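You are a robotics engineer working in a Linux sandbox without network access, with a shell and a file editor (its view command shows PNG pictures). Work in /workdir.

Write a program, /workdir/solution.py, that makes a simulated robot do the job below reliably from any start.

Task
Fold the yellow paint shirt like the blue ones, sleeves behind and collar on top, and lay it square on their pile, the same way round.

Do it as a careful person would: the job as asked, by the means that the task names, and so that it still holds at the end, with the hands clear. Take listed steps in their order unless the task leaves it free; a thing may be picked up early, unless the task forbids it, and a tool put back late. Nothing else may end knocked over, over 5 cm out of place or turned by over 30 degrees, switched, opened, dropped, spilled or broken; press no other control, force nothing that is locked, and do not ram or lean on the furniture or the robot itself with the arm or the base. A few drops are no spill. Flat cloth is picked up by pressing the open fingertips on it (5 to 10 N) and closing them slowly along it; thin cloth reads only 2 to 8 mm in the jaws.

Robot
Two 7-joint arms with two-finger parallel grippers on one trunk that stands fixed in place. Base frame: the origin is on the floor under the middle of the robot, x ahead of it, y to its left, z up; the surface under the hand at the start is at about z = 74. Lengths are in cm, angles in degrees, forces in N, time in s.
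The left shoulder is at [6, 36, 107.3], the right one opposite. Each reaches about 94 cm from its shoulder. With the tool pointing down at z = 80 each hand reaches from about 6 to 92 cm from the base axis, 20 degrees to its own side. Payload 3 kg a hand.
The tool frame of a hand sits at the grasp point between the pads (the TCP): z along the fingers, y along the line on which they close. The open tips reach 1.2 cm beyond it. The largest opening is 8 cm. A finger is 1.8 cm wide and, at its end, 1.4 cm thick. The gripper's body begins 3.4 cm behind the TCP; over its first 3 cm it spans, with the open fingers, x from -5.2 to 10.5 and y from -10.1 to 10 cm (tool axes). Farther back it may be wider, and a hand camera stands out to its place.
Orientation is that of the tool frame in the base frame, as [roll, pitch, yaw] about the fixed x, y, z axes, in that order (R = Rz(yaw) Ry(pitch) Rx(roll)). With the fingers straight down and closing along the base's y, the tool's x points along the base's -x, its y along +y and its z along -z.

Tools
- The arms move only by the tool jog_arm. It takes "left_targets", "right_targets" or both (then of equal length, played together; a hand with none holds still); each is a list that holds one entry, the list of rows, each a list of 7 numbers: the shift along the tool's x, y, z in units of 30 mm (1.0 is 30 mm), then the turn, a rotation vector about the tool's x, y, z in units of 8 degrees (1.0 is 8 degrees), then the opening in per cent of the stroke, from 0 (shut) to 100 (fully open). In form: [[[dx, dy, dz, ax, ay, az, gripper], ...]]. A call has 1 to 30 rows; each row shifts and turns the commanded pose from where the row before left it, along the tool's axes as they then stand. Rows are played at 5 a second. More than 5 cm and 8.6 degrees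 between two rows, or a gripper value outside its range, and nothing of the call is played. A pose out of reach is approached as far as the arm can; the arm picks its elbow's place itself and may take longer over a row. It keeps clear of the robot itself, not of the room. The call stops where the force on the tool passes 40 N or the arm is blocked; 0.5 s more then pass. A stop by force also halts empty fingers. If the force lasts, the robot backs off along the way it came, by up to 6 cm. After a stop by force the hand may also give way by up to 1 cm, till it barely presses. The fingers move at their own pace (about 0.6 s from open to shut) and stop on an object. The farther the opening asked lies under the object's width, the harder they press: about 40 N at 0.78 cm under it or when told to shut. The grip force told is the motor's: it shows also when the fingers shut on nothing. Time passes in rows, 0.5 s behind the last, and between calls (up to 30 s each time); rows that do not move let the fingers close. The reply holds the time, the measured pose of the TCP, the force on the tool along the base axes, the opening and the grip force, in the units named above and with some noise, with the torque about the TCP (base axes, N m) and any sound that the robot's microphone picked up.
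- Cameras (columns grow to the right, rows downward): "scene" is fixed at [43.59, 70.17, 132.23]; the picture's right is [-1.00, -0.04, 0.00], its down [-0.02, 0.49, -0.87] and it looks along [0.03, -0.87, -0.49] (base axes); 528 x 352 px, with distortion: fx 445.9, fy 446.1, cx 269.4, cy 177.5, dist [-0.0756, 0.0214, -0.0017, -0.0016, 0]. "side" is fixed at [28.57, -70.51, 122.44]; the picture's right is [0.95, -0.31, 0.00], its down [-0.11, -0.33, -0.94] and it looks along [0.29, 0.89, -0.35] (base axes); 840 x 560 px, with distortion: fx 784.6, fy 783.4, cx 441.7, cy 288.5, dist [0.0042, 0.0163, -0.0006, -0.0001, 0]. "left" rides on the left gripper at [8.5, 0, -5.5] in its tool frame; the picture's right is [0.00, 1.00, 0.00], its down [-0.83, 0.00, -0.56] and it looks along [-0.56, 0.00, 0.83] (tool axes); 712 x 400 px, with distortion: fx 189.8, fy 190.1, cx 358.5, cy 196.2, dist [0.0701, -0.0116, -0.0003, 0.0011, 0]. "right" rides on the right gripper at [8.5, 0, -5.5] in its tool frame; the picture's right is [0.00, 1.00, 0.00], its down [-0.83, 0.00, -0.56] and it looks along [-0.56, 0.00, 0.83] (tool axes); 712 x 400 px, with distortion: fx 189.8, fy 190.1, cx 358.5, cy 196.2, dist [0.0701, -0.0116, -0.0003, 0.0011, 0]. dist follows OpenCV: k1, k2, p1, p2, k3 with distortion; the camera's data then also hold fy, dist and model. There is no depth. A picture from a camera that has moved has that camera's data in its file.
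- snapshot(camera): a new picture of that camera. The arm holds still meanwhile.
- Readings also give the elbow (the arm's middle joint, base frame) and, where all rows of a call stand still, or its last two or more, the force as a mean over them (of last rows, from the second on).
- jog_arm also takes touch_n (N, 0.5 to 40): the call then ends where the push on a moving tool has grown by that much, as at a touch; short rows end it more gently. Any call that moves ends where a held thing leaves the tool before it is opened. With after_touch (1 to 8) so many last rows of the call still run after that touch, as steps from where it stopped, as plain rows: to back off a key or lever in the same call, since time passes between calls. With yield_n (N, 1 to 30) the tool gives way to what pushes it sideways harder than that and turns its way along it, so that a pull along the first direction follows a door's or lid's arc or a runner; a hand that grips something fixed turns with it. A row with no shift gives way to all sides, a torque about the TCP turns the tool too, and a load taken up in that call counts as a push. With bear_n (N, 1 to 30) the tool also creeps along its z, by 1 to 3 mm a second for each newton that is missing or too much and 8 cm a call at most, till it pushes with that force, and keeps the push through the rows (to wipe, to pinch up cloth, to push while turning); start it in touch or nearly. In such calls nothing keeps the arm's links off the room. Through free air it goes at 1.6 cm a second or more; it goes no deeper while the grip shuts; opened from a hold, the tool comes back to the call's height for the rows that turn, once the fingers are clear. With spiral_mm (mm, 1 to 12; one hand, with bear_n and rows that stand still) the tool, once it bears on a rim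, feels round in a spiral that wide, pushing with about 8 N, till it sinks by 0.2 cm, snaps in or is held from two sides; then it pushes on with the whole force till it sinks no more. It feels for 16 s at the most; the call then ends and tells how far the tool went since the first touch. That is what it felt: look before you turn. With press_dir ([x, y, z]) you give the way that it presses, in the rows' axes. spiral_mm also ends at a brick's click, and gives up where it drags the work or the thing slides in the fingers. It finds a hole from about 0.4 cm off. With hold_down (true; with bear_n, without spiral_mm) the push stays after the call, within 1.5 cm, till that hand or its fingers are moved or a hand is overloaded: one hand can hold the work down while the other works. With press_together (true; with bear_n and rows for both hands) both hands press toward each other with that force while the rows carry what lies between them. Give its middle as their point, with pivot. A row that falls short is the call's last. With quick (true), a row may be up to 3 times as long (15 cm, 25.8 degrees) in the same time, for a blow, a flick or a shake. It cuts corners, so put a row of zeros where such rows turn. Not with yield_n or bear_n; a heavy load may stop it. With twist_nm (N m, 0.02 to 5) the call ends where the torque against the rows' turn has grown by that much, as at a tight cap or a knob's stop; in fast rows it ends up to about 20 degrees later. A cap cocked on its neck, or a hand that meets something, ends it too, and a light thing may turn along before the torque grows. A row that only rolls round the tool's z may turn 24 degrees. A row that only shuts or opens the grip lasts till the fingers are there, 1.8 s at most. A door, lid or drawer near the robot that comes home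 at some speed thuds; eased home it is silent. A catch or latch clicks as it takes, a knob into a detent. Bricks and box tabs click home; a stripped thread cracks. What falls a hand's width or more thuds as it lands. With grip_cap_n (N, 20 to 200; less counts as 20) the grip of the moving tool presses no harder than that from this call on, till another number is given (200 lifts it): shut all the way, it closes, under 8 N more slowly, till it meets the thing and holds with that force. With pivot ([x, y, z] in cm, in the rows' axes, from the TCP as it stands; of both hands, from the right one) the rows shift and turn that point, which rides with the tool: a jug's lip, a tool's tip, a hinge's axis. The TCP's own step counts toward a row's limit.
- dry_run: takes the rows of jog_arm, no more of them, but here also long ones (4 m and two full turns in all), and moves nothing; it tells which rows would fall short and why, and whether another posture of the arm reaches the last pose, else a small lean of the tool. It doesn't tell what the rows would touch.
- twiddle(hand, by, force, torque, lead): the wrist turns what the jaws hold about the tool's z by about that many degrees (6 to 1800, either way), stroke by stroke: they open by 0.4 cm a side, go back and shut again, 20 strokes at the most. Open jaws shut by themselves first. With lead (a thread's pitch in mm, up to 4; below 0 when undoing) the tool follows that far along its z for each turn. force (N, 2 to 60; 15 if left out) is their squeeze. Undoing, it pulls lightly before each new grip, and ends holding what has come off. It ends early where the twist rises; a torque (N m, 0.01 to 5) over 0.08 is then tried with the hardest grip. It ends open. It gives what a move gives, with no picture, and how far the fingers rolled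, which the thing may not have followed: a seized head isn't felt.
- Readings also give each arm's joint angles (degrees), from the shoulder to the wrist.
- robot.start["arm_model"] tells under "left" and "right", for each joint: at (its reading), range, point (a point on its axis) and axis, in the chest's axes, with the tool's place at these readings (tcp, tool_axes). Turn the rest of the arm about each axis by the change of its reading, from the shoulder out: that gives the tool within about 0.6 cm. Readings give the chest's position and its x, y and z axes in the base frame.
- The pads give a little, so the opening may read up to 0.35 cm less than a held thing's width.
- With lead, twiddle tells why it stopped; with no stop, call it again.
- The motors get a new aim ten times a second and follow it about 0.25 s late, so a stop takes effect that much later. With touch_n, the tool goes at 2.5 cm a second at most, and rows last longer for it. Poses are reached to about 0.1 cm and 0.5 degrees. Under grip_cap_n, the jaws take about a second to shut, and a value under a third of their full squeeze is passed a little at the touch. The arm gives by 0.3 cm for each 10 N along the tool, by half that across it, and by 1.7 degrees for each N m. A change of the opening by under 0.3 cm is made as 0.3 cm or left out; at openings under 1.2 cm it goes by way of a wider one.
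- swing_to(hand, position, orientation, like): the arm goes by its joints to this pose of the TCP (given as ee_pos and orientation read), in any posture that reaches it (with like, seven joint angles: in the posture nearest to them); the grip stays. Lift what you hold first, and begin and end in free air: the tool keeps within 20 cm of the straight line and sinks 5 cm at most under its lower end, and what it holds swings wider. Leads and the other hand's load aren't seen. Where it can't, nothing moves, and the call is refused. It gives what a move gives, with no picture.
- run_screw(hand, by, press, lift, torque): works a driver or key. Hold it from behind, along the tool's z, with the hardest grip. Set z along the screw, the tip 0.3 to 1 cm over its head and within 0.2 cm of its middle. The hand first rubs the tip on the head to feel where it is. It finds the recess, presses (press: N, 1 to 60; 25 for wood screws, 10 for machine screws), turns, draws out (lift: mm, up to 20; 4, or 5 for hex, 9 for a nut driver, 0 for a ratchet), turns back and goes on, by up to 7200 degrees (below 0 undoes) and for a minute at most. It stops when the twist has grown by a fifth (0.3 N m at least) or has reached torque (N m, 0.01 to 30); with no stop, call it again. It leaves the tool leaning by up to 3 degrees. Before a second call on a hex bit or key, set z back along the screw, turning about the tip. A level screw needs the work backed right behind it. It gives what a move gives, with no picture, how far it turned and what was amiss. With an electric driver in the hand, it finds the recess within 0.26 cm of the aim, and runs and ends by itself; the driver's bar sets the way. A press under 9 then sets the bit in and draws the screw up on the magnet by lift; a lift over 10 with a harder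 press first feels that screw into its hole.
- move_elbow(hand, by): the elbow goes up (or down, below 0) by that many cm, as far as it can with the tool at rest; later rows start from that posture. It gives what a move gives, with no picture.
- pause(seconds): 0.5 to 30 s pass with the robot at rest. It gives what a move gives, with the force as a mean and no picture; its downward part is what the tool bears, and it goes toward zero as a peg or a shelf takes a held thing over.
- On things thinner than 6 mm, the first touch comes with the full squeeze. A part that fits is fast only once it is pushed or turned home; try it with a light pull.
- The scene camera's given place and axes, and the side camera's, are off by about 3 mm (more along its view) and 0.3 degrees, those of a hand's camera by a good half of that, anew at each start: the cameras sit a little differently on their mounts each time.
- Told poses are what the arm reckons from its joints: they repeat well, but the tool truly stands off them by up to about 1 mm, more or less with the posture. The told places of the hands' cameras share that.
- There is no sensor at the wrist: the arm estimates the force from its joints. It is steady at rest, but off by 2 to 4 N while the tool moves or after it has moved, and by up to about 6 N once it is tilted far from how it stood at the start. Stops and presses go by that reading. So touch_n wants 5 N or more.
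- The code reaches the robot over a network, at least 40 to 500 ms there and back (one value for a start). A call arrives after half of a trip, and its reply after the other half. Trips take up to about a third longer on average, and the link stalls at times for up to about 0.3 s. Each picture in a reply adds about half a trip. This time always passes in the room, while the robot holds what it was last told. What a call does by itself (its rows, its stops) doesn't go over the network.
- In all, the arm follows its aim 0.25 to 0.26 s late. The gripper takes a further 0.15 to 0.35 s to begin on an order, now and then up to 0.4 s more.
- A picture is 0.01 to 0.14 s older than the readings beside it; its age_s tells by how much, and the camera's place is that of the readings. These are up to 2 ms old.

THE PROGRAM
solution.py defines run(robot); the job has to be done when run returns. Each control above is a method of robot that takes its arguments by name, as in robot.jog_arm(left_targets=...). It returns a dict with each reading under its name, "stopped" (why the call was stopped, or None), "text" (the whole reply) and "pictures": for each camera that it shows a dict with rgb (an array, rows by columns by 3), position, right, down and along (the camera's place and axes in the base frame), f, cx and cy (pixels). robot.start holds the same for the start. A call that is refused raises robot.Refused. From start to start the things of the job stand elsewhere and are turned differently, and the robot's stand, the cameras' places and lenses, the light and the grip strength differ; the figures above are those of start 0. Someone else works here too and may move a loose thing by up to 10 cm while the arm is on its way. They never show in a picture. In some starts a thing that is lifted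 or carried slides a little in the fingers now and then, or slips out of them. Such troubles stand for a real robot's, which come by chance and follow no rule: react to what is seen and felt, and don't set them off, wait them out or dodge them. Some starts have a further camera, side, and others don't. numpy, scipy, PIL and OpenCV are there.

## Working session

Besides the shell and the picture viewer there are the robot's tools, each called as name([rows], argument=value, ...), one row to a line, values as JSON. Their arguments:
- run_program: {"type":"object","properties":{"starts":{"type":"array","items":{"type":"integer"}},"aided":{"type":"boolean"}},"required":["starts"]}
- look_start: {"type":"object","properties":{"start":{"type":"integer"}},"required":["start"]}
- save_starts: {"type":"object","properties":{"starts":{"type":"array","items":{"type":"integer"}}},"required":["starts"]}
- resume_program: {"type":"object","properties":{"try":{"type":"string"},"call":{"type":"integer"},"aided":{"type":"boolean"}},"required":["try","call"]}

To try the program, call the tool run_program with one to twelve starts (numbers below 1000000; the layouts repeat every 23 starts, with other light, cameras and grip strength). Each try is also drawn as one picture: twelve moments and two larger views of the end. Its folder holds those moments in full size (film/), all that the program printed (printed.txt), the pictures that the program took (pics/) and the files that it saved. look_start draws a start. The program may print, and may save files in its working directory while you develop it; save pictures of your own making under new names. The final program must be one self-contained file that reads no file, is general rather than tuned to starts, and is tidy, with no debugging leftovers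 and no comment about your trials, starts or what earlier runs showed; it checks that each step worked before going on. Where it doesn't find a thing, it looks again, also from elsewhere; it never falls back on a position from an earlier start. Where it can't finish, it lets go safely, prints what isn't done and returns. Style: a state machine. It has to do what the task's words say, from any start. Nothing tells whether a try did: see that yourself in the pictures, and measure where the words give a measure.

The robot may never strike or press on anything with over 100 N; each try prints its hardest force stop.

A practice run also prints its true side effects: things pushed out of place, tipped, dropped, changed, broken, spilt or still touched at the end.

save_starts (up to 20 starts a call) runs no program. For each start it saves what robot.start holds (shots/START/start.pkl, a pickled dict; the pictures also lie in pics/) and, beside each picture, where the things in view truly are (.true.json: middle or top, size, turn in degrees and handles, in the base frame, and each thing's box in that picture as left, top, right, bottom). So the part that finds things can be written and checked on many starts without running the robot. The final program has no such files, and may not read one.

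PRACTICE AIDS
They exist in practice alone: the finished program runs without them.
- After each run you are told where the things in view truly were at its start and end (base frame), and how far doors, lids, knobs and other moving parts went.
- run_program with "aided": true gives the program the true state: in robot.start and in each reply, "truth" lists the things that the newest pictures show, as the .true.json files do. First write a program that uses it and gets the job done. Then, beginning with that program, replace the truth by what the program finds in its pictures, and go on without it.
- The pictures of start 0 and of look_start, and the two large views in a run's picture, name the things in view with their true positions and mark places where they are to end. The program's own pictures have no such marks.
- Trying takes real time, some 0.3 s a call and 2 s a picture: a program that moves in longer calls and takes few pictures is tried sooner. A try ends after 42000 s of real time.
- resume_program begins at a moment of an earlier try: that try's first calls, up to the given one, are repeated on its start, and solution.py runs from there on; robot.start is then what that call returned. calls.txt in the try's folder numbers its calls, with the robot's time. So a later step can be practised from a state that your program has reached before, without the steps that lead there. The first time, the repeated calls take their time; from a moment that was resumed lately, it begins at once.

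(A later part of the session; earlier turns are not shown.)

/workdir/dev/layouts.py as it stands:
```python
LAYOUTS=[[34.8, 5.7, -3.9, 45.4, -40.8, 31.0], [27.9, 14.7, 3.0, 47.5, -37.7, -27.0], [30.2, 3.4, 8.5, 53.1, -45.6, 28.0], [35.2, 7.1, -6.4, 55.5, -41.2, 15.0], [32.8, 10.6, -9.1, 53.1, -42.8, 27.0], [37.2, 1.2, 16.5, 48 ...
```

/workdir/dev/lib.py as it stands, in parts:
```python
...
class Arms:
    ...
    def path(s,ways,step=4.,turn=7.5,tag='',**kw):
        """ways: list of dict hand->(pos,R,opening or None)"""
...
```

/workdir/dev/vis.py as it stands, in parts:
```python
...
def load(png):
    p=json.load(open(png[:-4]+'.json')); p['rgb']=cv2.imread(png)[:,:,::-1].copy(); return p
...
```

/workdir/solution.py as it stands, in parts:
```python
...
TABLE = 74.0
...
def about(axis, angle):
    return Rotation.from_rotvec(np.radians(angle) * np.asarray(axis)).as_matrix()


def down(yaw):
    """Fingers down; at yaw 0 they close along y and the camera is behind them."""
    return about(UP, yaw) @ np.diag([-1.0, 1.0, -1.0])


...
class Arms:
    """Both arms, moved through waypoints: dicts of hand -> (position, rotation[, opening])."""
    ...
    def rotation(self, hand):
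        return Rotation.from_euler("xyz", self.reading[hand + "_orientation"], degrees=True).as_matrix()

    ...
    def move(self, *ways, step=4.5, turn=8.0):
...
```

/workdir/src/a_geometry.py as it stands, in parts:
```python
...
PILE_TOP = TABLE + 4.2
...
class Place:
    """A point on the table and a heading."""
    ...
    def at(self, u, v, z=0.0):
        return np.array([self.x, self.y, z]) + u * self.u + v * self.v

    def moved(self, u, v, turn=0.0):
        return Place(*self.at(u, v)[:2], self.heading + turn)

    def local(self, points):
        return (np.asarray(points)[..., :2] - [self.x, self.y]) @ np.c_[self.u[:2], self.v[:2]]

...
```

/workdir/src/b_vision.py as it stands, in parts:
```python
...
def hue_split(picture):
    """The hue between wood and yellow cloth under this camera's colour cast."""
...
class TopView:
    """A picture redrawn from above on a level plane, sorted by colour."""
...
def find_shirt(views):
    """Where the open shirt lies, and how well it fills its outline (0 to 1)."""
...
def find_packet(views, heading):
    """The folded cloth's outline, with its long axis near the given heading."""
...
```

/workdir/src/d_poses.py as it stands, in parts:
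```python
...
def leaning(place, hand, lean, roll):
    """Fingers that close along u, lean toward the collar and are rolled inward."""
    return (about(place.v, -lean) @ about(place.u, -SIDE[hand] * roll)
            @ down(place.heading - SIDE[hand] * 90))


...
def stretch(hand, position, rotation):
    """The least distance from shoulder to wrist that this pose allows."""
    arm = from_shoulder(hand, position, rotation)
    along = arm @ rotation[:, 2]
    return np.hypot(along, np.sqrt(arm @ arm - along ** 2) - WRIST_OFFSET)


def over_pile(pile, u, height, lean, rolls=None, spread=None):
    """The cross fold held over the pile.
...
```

View /workdir/dev/m1.png

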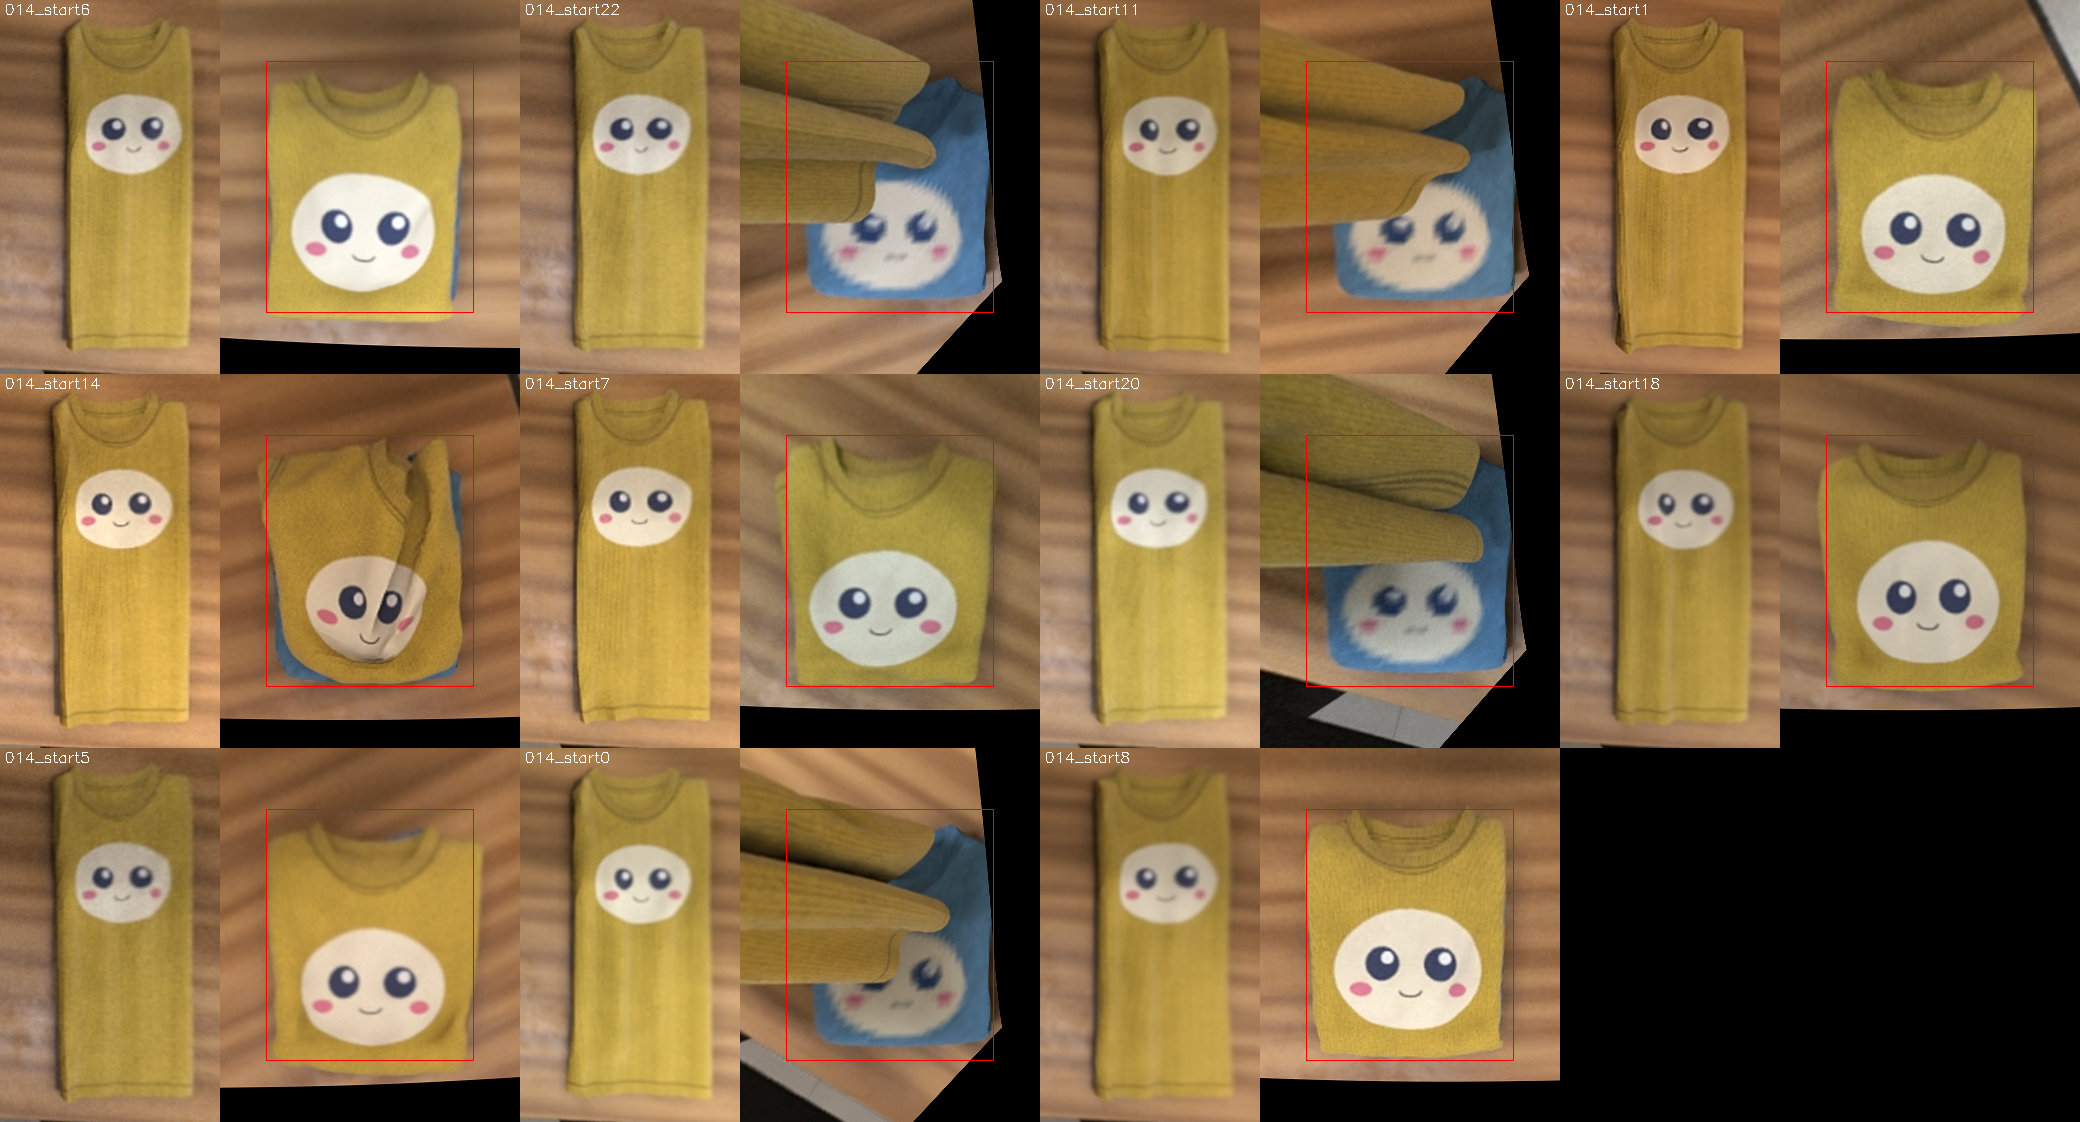

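```bash
cd /workdir && cat > dev/t10.py <<'EOF'
exec(open('src/a_geometry.py').read()+open('src/d_poses.py').read()); exec(open('dev/layouts.py').read())
for i,(*_,px,py,a) in enumerate(LAYOUTS):
    pl=Place(px,py,a); out=[]
    for v,lean,roll in ((5.2,50,35),(5.2,55,45),(7,50,35),(7,55,45)):
        us=[u for u in np.arange(-12,20,.25) if stretch('left',pl.at(u,v,PILE_TOP+21),leaning(pl,'left',lean,roll))<=71.1]
        out.append(max(us) if us else None)
    end=[round(stretch('left',pl.at(-9,5.2,PILE_TOP+2.8),leaning(pl,'left',30,r)),1) for r in (20,35)]
    print(i,(px,py,a),'max start u',out,'end stretch',end)
for px,py,a in ((49.9,-44.1,-8.6),(51.7,-38.8,-20)):
    pl=Place(px,py,a)
    for sh in (0,.7): print(px,sh,stretch('left',*over_pile(pl.moved(sh,0),11,23,50,spread=5.2)['left']))
EOF
python3 dev/t10.py | sed 's/np.float64//g'
```

```text
0 (45.4, -40.8, 31.0) max start u [(19.75), (19.75), (19.75), (19.75)] end stretch [(70.0), (66.4)]
1 (47.5, -37.7, -27.0) max start u [(12.5), (12.75), (13.5), (13.5)] end stretch [(56.9), (56.5)]
2 (53.1, -45.6, 28.0) max start u [(19.25), (19.75), (19.75), (19.75)] end stretch [(75.6), (72.3)]
3 (55.5, -41.2, 15.0) max start u [(15.25), (16.0), (18.75), (19.25)] end stretch [(68.7), (66.3)]
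4 (53.1, -42.8, 27.0) max start u [(19.75), (19.75), (19.75), (19.75)] end stretch [(72.7), (69.5)]
5 (48.1, -35.0, -27.0) max start u [(14.5), (14.5), (15.25), (15.25)] end stretch [(54.9), (54.6)]
6 (43.7, -43.1, -4.0) max start u [(17.0), (17.0), (19.0), (19.0)] end stretch [(62.3), (60.7)]
7 (49.5, -37.3, 25.0) max start u [(19.75), (19.75), (19.75), (19.75)] end stretch [(65.8), (62.7)]
8 (52.9, -41.6, -3.0) max start u [(10.5), (10.75), (12.5), (12.75)] end stretch [(64.5), (63.2)]
9 (47.5, -37.7, 0.0) max start u [(19.75), (19.75), (19.75), (19.75)] end stretch [(59.3), (57.8)]
10 (43.3, -48.7, -5.0) max start u [(9.25), (9.25), (11.75), (11.75)] end stretch [(67.2), (65.5)]
11 (50.0, -44.2, -10.0) max start u [(8.25), (8.25), (10.0), (10.0)] end stretch [(64.7), (63.6)]
12 (45.1, -36.7, -10.0) max start u [(19.75), (19.75), (19.75), (19.75)] end stretch [(56.1), (55.1)]
13 (51.4, -38.4, 1.0) max start u [(17.25), (17.25), (19.25), (19.25)] end stretch [(61.7), (60.2)]
14 (54.1, -46.3, -17.0) max start u [(1.5), (1.75), (3.0), (3.0)] end stretch [(67.7), (66.9)]
15 (60.7, -50.6, 5.0) max start u [None, (-10.75), (-8.0), (-6.75)] end stretch [(77.1), (75.3)]
16 (53.8, -41.3, 26.0) max start u [(19.75), (19.75), (19.75), (19.75)] end stretch [(71.2), (68.1)]
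17 (53.7, -36.7, -23.0) max start u [(10.0), (10.0), (10.75), (11.0)] end stretch [(59.2), (58.8)]
18 (47.0, -44.4, 13.0) max start u [(19.75), (19.75), (19.75), (19.75)] end stretch [(68.2), (65.6)]
19 (52.8, -39.5, -18.0) max start u [(9.25), (9.25), (10.25), (10.5)] end stretch [(61.2), (60.6)]
20 (42.6, -40.3, 15.0) max start u [(19.75), (19.75), (19.75), (19.75)] end stretch [(63.7), (60.9)]
21 (42.6, -40.2, 3.0) max start u [(19.75), (19.75), (19.75), (19.75)] end stretch [(60.6), (58.7)]
22 (51.5, -39.3, -20.0) max start u [(10.0), (10.0), (11.0), (11.0)] end stretch [(60.3), (59.7)]
49.9 0 72.45178445483592
49.9 0.7 72.94258576143523
51.7 0 71.56029866875194
51.7 0.7 72.15944026761453
```

```bash
cd /workdir && cat dev/vis.py | head -30; cat > dev/t11.py <<'EOF'
import sys,glob; sys.path.insert(0,'dev')
from vis import load
exec(open('src/a_geometry.py').read()+open('src/b_vision.py').read()); exec(open('dev/layouts.py').read())
for d in sorted(glob.glob('runs/012_*'))+sorted(glob.glob('runs/011_*')):
    L=LAYOUTS[int(d.split('start')[-1])%23]
    fs=[f for f in sorted(glob.glob(d+'/pics/*.png')) if f.endswith(('left.png','right.png'))]
    P=[load(f) for f in fs[:8]]; sp=[hue_split(p) or 36.5 for p in P[:2]]
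    V=lambda k,z:[TopView(P[k+j],sp[j],z) for j in (0,1)]
    sh,q=find_shirt(V(2,74.3))
    a=find_packet(V(4,74.7),3); b=find_packet(V(6,74.7),3)
    print(d[5:],np.round([sh.x-L[0],sh.y-L[1],sh.heading-L[2],q],2),'| strip hover-high',np.round([*a.place.local([b.place.x,b.place.y]),b.place.heading-a.place.heading,b.length-a.length,b.width-a.width,b.fill],2))
EOF
python3 dev/t11.py
```

```text
import json,pickle,numpy as np,cv2
def project(p,P):
    d=np.asarray(P,float)-np.asarray(p['position'])
    z=d@np.asarray(p['along']); zz=np.maximum(z,1e-3)
    x=d@np.asarray(p['right'])/zz; y=d@np.asarray(p['down'])/zz
    k1,k2,p1,p2,k3=p.get('dist',[0]*5)
    r2=x*x+y*y; g=1+k1*r2+k2*r2**2+k3*r2**3
    u=p['f']*(x*g+2*p1*x*y+p2*(r2+2*x*x))+p['cx']
    v=p.get('fy',p['f'])*(y*g+p1*(r2+2*y*y)+2*p2*x*y)+p['cy']
    ok=(z>1)&(r2<4.5)
    return np.where(ok,u,-99),np.where(ok,v,-99)
def top(p,z=74.2,xr=(15,100),yr=(-70,70),s=8):
    # picture: up = +x, left = +y
    xs=xr[1]-np.arange(int((xr[1]-xr[0])*s))/s; ys=yr[1]-np.arange(int((yr[1]-yr[0])*s))/s
    X,Y=np.meshgrid(xs,ys,indexing='ij')
    u,v=project(p,np.dstack([X,Y,np.full_like(X,z)]))
    return cv2.remap(p['rgb'],u.astype('f4'),v.astype('f4'),cv2.INTER_CUBIC)
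def load(png):
    p=json.load(open(png[:-4]+'.json')); p['rgb']=cv2.imread(png)[:,:,::-1].copy(); return p
def grid(im,xr=(15,100),yr=(-70,70),s=8,step=10):
    im=im.copy()
    for x in range(int(np.ceil(xr[0]/step))*step,int(xr[1])+1,step):
        r=int((xr[1]-x)*s); cv2.line(im,(0,r),(12,r),(255,255,255),1); cv2.putText(im,str(x),(12,r+4),0,.4,(255,255,255))
        for y in range(int(np.ceil(yr[0]/step))*step,int(yr[1])+1,step):
            c=int((yr[1]-y)*s); cv2.drawMarker(im,(c,r),(255,255,255),cv2.MARKER_CROSS,5)
    for y in range(int(np.ceil(yr[0]/step))*step,int(yr[1])+1,step):
        c=int((yr[1]-y)*s); cv2.putText(im,str(y),(c-8,12),0,.4,(255,255,255))
    return im
def save(n,im): cv2.imwrite(n,im[:,:,::-1])
012_start1 [ 0.24  0.16 -0.35  0.93] | strip hover-high [-2.85  1.09 -3.5   5.92  5.82  0.8 ]
012_start10 [ 0.16  0.01 -0.05  0.94] | strip hover-high [-2.13  1.41 -1.    4.2   2.68  0.86]
012_start11 [ 0.02  0.12 -0.1   0.95] | strip hover-high [ -9.34   0.87   1.   -12.85   3.62   0.87]
012_start13 [-0.08  0.34  0.23  0.95] | strip hover-high [-1.07 -0.11 -1.5   3.5   2.67  0.92]
012_start17 [ 0.08  0.02 -0.38  0.96] | strip hover-high [-2.77  1.54 -2.    5.5   4.57  0.85]
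012_start2 [ 0.16  0.26 -0.68  0.96] | strip hover-high [-2.54  1.15 -4.    5.5   4.17  0.85]
012_start22 [ 0.09  0.25 -0.27  0.97] | strip hover-high [-0.55  0.61 -0.5   3.73  3.08  0.9 ]
012_start3 [-0.05  0.42 -0.47  0.95] | strip hover-high [ -9.54   0.59  -3.5  -11.44   2.23   0.89]
012_start4 [ 0.16  0.07 -0.12  0.97] | strip hover-high [-1.48  0.48 -1.5   3.22  2.01  0.86]
012_start5 [-0.08 -0.04  0.05  0.95] | strip hover-high [-1.57  0.15  0.    3.14  3.74  0.89]
012_start8 [ 0.29 -0.14  0.02  0.95] | strip hover-high [-1.5   0.7  -1.    3.01  3.65  0.9 ]
012_start9 [ 0.09  0.25 -0.28  0.96] | strip hover-high [-0.12  0.72  2.5   1.21  2.12  0.93]
011_start19 [-0.09 -0.09  0.1   0.95] | strip hover-high [ -8.96   0.63  -0.5  -10.76   3.15   0.87]
011_start3 [-0.09  0.42 -0.47  0.95] | strip hover-high [ -8.86   0.97   0.5  -12.25   2.83   0.89]
011_start6 [-0.03  0.41 -0.55  0.97] | strip hover-high [-0.99  0.57  0.    1.81  2.74  0.93]
```

```bash
cd /workdir && cp -r src dev/src_old && cat > src/d_poses.py <<'EOF'
# ---------------------------------------------------------------- hand poses

SHOULDER = {"left": np.array([6, 36, 107.3]), "right": np.array([6, -36, 107.3])}
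SIDE = {"left": 1, "right": -1}
HAND_LENGTH, WRIST_OFFSET = 20.7, 8.8
LONGEST_ARM, SHORTEST_ARM = 71.1, 36.5     # from shoulder to wrist, with a margin

SIDE_GRIP_U = (2.0, 39.5)     # where the right and the left hand hold the side fold
HALF_FOLD_U = 21.0            # the cross fold, from the hem
BOTH = {"left": 5.2, "right": -5.2}        # where the hands hold the cross fold
RIGHT_ALONE = {"right": 0.0}
# The cross fold's way over the pile, as (u, height, lean of the fingers).
LOOKING = (2, 24, 40)
LAYING = ((10.5, 23, 50), (9.5, 20, 50), (3.5, 15, 45), (-4, 7, 35), (-6.8, 4.3, 32), (-8.5, 2.8, 30))
LEAVING = ((-9.8, 4.2, 28), (-9, 9, 25))


@dataclass
class Style:
    """One of several postures for two hands that work close together."""
    left_roll: float
    right_roll: float
    lean: float


STYLES = [Style(20, 25, 1), Style(30, 25, 1), Style(30, 25, 0.5), Style(38, 15, 0.5), Style(38, 32, 0)]


def along_side(line, z, v=0.0, tilt=0.0):
    """The hands at the two ends of a side fold, cameras outward, fingers tilted to the left."""
    half = (SIDE_GRIP_U[1] - SIDE_GRIP_U[0]) / 2
    return {"left": (line.at(half, v, z), about(line.u, tilt) @ down(line.heading - 180)),
            "right": (line.at(-half, v, z), about(line.u, tilt) @ down(line.heading))}


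def leaning(place, hand, lean, roll):
    """Fingers that close along u, lean toward the collar and are rolled inward."""
    return (about(place.v, -lean) @ about(place.u, -SIDE[hand] * roll)
            @ down(place.heading - SIDE[hand] * 90))


def across(line, z, grips):
    """The hands on the cross fold, cameras outward; two of them roll apart."""
    roll = 15 if len(grips) == 2 else 0
    return {h: (line.at(0, v, z), leaning(line, h, 0, roll)) for h, v in grips.items()}


def from_shoulder(hand, position, rotation):
    """The vector from the shoulder to the back of the hand."""
    return position - HAND_LENGTH * rotation[:, 2] - SHOULDER[hand]


def stretch(hand, position, rotation):
    """The least distance from shoulder to wrist that this pose allows."""
    arm = from_shoulder(hand, position, rotation)
    along = arm @ rotation[:, 2]
    return np.hypot(along, np.sqrt(arm @ arm - along ** 2) - WRIST_OFFSET)


def left_over_pile(pile, u, v, z, lean, least_roll):
    """The left hand rolled as far as its reach needs, and set back where that is not enough."""
    for back in np.arange(0, 25, 0.25):
        for roll in np.linspace(least_roll, 42, 7):
            pose = pile.at(u - back, v, z), leaning(pile, "left", lean, roll)
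            if stretch("left", *pose) <= LONGEST_ARM:
                return pose, back
    return pose, back


def over_pile(pile, point, grips, style):
    """The cross fold held over the pile."""
    u, height, lean = point
    way, roll = {}, 0
    if "left" in grips:
        left_lean = lean if height > 10 else lean * style.lean
        way["left"], back = left_over_pile(pile, u, grips["left"], PILE_TOP + height, left_lean, style.left_roll)
        u, roll = u - back, style.right_roll
    position = pile.at(u, grips["right"], PILE_TOP + height)
    for right_lean in np.linspace(min(lean, 30), 0, 13):
        way["right"] = position, leaning(pile, "right", right_lean, roll)
        if np.linalg.norm(from_shoulder("right", *way["right"])) >= SHORTEST_ARM:
            break
    return way


def opened(way, opening):
    return {hand: (*pose[:2], opening) for hand, pose in way.items()}


EOF
cat > dev/e8.py <<'EOF'

import re
def dry(A,ways):
    rows={h+'_targets':A.rows(h,[(*w[h][:2],50) for w in ways],limited=False) for h in ways[0]}
    t=A.robot.dry_run(**rows)['text'].replace('\n',' / ')
    t=re.sub(r'; (another|no clear)[^/]*','',t).replace(' hand would fall short','').replace('the arm would meet','meet').replace('every row is in reach','OK')
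    return t[:260]
def run(robot):
    A=Arms(robot); f=open('log.txt','w')
    line=Place(49.5,12,0)
    A.move({"left":(np.array([58,25,98]),down(-90),50),"right":(np.array([42,-10,98]),down(0),50)},along_side(line,TABLE+12))
    for bx in (49.5,50.5,52):
      for y,tilt in ((33,0),(33,20),(35,25),(30,0)):
        b=Place(bx,y,3)
        print(bx,y,tilt,dry(A,[along_side(line,TABLE+26,-4),along_side(b,TABLE+37,-3,tilt),along_side(b,TABLE+37,0,tilt),along_side(b,TABLE+32,-8,tilt),along_side(b,TABLE+8,-y-4),along_side(b,TABLE+3.5,-y-10)]),file=f,flush=True)
    s=Place(51,15.5,3)
    A.move(across(s,TABLE+30,{'left':17,'right':-17}),across(s,TABLE+14,BOTH))
    for i,(*_,px,py,a) in enumerate(LAYOUTS):
        pl=Place(px,py,a); print(i,(px,py,a),file=f)
        for st in STYLES:
            ways=[across(s,TABLE+27,BOTH),across(Place(58,-5,a/2),TABLE+28,BOTH)]+[over_pile(pl,p,BOTH,st) for p in (LOOKING,*LAYING,*LEAVING)]
            print('   ',st,np.round([pl.local(ways[k]['right'][0])[0] for k in (4,8)],1),dry(A,ways),file=f,flush=True)
EOF
cat src/[a-d]_*.py dev/layouts.py dev/e8.py > solution.py
```

```text
(no output)
```

run_program(starts=[0], aided=true)

```text
start 0: the program ran to its end; ended at 24 s after 129 calls; force stops 0; side effects: none; picture: runs/015_start0/film.png
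truly, at the start (base frame, cm): yellow paint shirt middle [57.9, 4.1, 74.2], its own corners (two of the hem, then the upper outer ends) [[35.9, 22.3, 74.2], [33.7, -11.0, 74.2], [67.6, -21.9, 74.3], [71.1, 28.5, 74.3]], the middle of its top edge [78.1, 2.7, 74.2], 100% lying open; folded blue paint shirt middle [45.4, -40.8, 77.1], turned -59.0 degrees; folded blue paint shirt middle [45.9, -40.3, 75.0], turned -61.0 degrees
truly, at the end (base frame, cm): yellow paint shirt middle [57.9, 4.1, 74.2], its own corners (two of the hem, then the upper outer ends) [[35.9, 22.3, 74.2], [33.7, -11.0, 74.2], [67.6, -21.9, 74.3], [71.1, 28.5, 74.3]], the middle of its top edge [78.1, 2.7, 74.2], 100% lying open
```

```bash
cd /workdir && sed -e 's/Style(left_roll=//; s/ right_roll=//; s/ lean=//' runs/015_start0/log.txt | cut -c1-230
```

```text
49.5 33 0 OK
49.5 33 20 OK
49.5 35 25 OK
49.5 30 0 OK
50.5 33 0 OK
50.5 33 20 OK
50.5 35 25 OK
50.5 30 0 OK
52 33 0 left: row 6 (row 6: the arm is stretched; short by 0.9 cm and 0.0 degrees
52 33 20 left: row 6 (row 6: the arm is stretched; short by 0.8 cm and 0.0 degrees
52 35 25 left: row 6 (row 6: the arm is stretched; short by 0.9 cm and 0.0 degrees
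52 30 0 left: row 6 (row 6: the arm is stretched; short by 0.5 cm and 0.0 degrees
0 (45.4, -40.8, 31.0)
    20,25,1) [ 9.5 -8.5] left: row 11 (row 11: meet the other arm; short by 1.4 cm and 1.0 degrees
    30,25,1) [ 9.5 -8.5] left: row 11 (row 11: meet the other arm; short by 3.3 cm and 2.0 degrees
    30,25,0.5) [ 9.5 -8.5] OK
    38,15,0.5) [ 9.5 -8.5] left: row 11 (row 11: meet the other arm; short by 1.5 cm and 0.0 degrees
    38,32,0) [ 9.5 -8.5] OK
1 (47.5, -37.7, -27.0)
    20,25,1) [ 9.5 -8.5] OK
    30,25,1) [ 9.5 -8.5] OK
    30,25,0.5) [ 9.5 -8.5] OK
    38,15,0.5) [ 9.5 -8.5] OK
    38,32,0) [ 9.5 -8.5] OK
2 (53.1, -45.6, 28.0)
    20,25,1) [  9.5 -33.2] left: row 9, 10 (row 9: the arm is stretched; short by 17.7 cm and 1.0 degrees
    30,25,1) [  9.5 -33.2] left: row 9, 10 (row 9: the arm is stretched; short by 18.8 cm and 2.0 degrees
    30,25,0.5) [ 9.5 -8.5] OK
    38,15,0.5) [ 9.5 -8.5] OK
    38,32,0) [ 9.5 -8.5] OK
3 (55.5, -41.2, 15.0)
    20,25,1) [ 9.5 -8.5] OK
    30,25,1) [ 9.5 -8.5] OK
    30,25,0.5) [ 9.5 -8.5] OK
    38,15,0.5) [ 9.5 -8.5] OK
    38,32,0) [ 9.5 -8.5] OK
4 (53.1, -42.8, 27.0)
    20,25,1) [ 9.5 -8.5] OK
    30,25,1) [ 9.5 -8.5] OK
    30,25,0.5) [ 9.5 -8.5] OK
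    38,15,0.5) [ 9.5 -8.5] OK
    38,32,0) [ 9.5 -8.5] OK
5 (48.1, -35.0, -27.0)
    20,25,1) [ 9.5 -8.5] OK
    30,25,1) [ 9.5 -8.5] OK
    30,25,0.5) [ 9.5 -8.5] OK
    38,15,0.5) [ 9.5 -8.5] OK
    38,32,0) [ 9.5 -8.5] OK
6 (43.7, -43.1, -4.0)
    20,25,1) [ 9.5 -8.5] OK
    30,25,1) [ 9.5 -8.5] OK
    30,25,0.5) [ 9.5 -8.5] OK
    38,15,0.5) [ 9.5 -8.5] OK
    38,32,0) [ 9.5 -8.5] OK
7 (49.5, -37.3, 25.0)
    20,25,1) [ 9.5 -8.5] OK
    30,25,1) [ 9.5 -8.5] OK
    30,25,0.5) [ 9.5 -8.5] OK
    38,15,0.5) [ 9.5 -8.5] OK
    38,32,0) [ 9.5 -8.5] OK
8 (52.9, -41.6, -3.0)
    20,25,1) [ 9.5 -8.5] OK
    30,25,1) [ 9.5 -8.5] OK
    30,25,0.5) [ 9.5 -8.5] OK
    38,15,0.5) [ 9.5 -8.5] OK
    38,32,0) [ 9.5 -8.5] OK
9 (47.5, -37.7, 0.0)
    20,25,1) [ 9.5 -8.5] OK
    30,25,1) [ 9.5 -8.5] OK
    30,25,0.5) [ 9.5 -8.5] OK
    38,15,0.5) [ 9.5 -8.5] OK
    38,32,0) [ 9.5 -8.5] OK
10 (43.3, -48.7, -5.0)
    20,25,1) [ 9.2 -8.5] OK
    30,25,1) [ 9.2 -8.5] OK
    30,25,0.5) [ 9.2 -8.5] OK
    38,15,0.5) [ 9.2 -8.5] OK
    38,32,0) [ 9.2 -8.5] OK
11 (50.0, -44.2, -10.0)
    20,25,1) [ 8.3 -8.5] OK
    30,25,1) [ 8.3 -8.5] OK
    30,25,0.5) [ 8.3 -8.5] OK
    38,15,0.5) [ 8.3 -8.5] OK
    38,32,0) [ 8.3 -8.5] OK
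12 (45.1, -36.7, -10.0)
    20,25,1) [ 9.5 -8.5] OK
    30,25,1) [ 9.5 -8.5] OK
    30,25,0.5) [ 9.5 -8.5] OK
    38,15,0.5) [ 9.5 -8.5] OK
    38,32,0) [ 9.5 -8.5] OK
13 (51.4, -38.4, 1.0)
    20,25,1) [ 9.5 -8.5] OK
    30,25,1) [ 9.5 -8.5] OK
    30,25,0.5) [ 9.5 -8.5] OK
    38,15,0.5) [ 9.5 -8.5] OK
    38,32,0) [ 9.5 -8.5] OK
14 (54.1, -46.3, -17.0)
    20,25,1) [ 1.5 -8.5] OK
    30,25,1) [ 1.5 -8.5] OK
    30,25,0.5) [ 1.5 -8.5] OK
    38,15,0.5) [ 1.5 -8.5] OK
    38,32,0) [ 1.5 -8.5] OK
15 (60.7, -50.6, 5.0)
    20,25,1) [-11.3 -20.8] OK
    30,25,1) [-11.3 -20.8] OK
    30,25,0.5) [-11.3 -21.3] OK
    38,15,0.5) [-11.3 -21.3] OK
    38,32,0) [-11.3 -22.7] OK
16 (53.8, -41.3, 26.0)
    20,25,1) [ 9.5 -8.5] OK
    30,25,1) [ 9.5 -8.5] OK
    30,25,0.5) [ 9.5 -8.5] OK
    38,15,0.5) [ 9.5 -8.5] OK
    38,32,0) [ 9.5 -8.5] OK
17 (53.7, -36.7, -23.0)
    20,25,1) [ 9.5 -8.5] OK
    30,25,1) [ 9.5 -8.5] OK
    30,25,0.5) [ 9.5 -8.5] OK
    38,15,0.5) [ 9.5 -8.5] OK
    38,32,0) [ 9.5 -8.5] OK
18 (47.0, -44.4, 13.0)
    20,25,1) [ 9.5 -8.5] OK
    30,25,1) [ 9.5 -8.5] OK
    30,25,0.5) [ 9.5 -8.5] OK
    38,15,0.5) [ 9.5 -8.5] OK
    38,32,0) [ 9.5 -8.5] OK
19 (52.8, -39.5, -18.0)
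    20,25,1) [ 9.2 -8.5] OK
    30,25,1) [ 9.2 -8.5] OK
    30,25,0.5) [ 9.2 -8.5] OK
    38,15,0.5) [ 9.2 -8.5] OK
    38,32,0) [ 9.2 -8.5] OK
20 (42.6, -40.3, 15.0)
    20,25,1) [ 9.5 -8.5] OK
    30,25,1) [ 9.5 -8.5] OK
    30,25,0.5) [ 9.5 -8.5] OK
    38,15,0.5) [ 9.5 -8.5] OK
    38,32,0) [ 9.5 -8.5] OK
21 (42.6, -40.2, 3.0)
    20,25,1) [ 9.5 -8.5] OK
    30,25,1) [ 9.5 -8.5] OK
    30,25,0.5) [ 9.5 -8.5] OK
    38,15,0.5) [ 9.5 -8.5] OK
    38,32,0) [ 9.5 -8.5] OK
22 (51.5, -39.3, -20.0)
    20,25,1) [ 9.5 -8.5] OK
    30,25,1) [ 9.5 -8.5] OK
    30,25,0.5) [ 9.5 -8.5] OK
    38,15,0.5) [ 9.5 -8.5] OK
    38,32,0) [ 9.5 -8.5] OK
```

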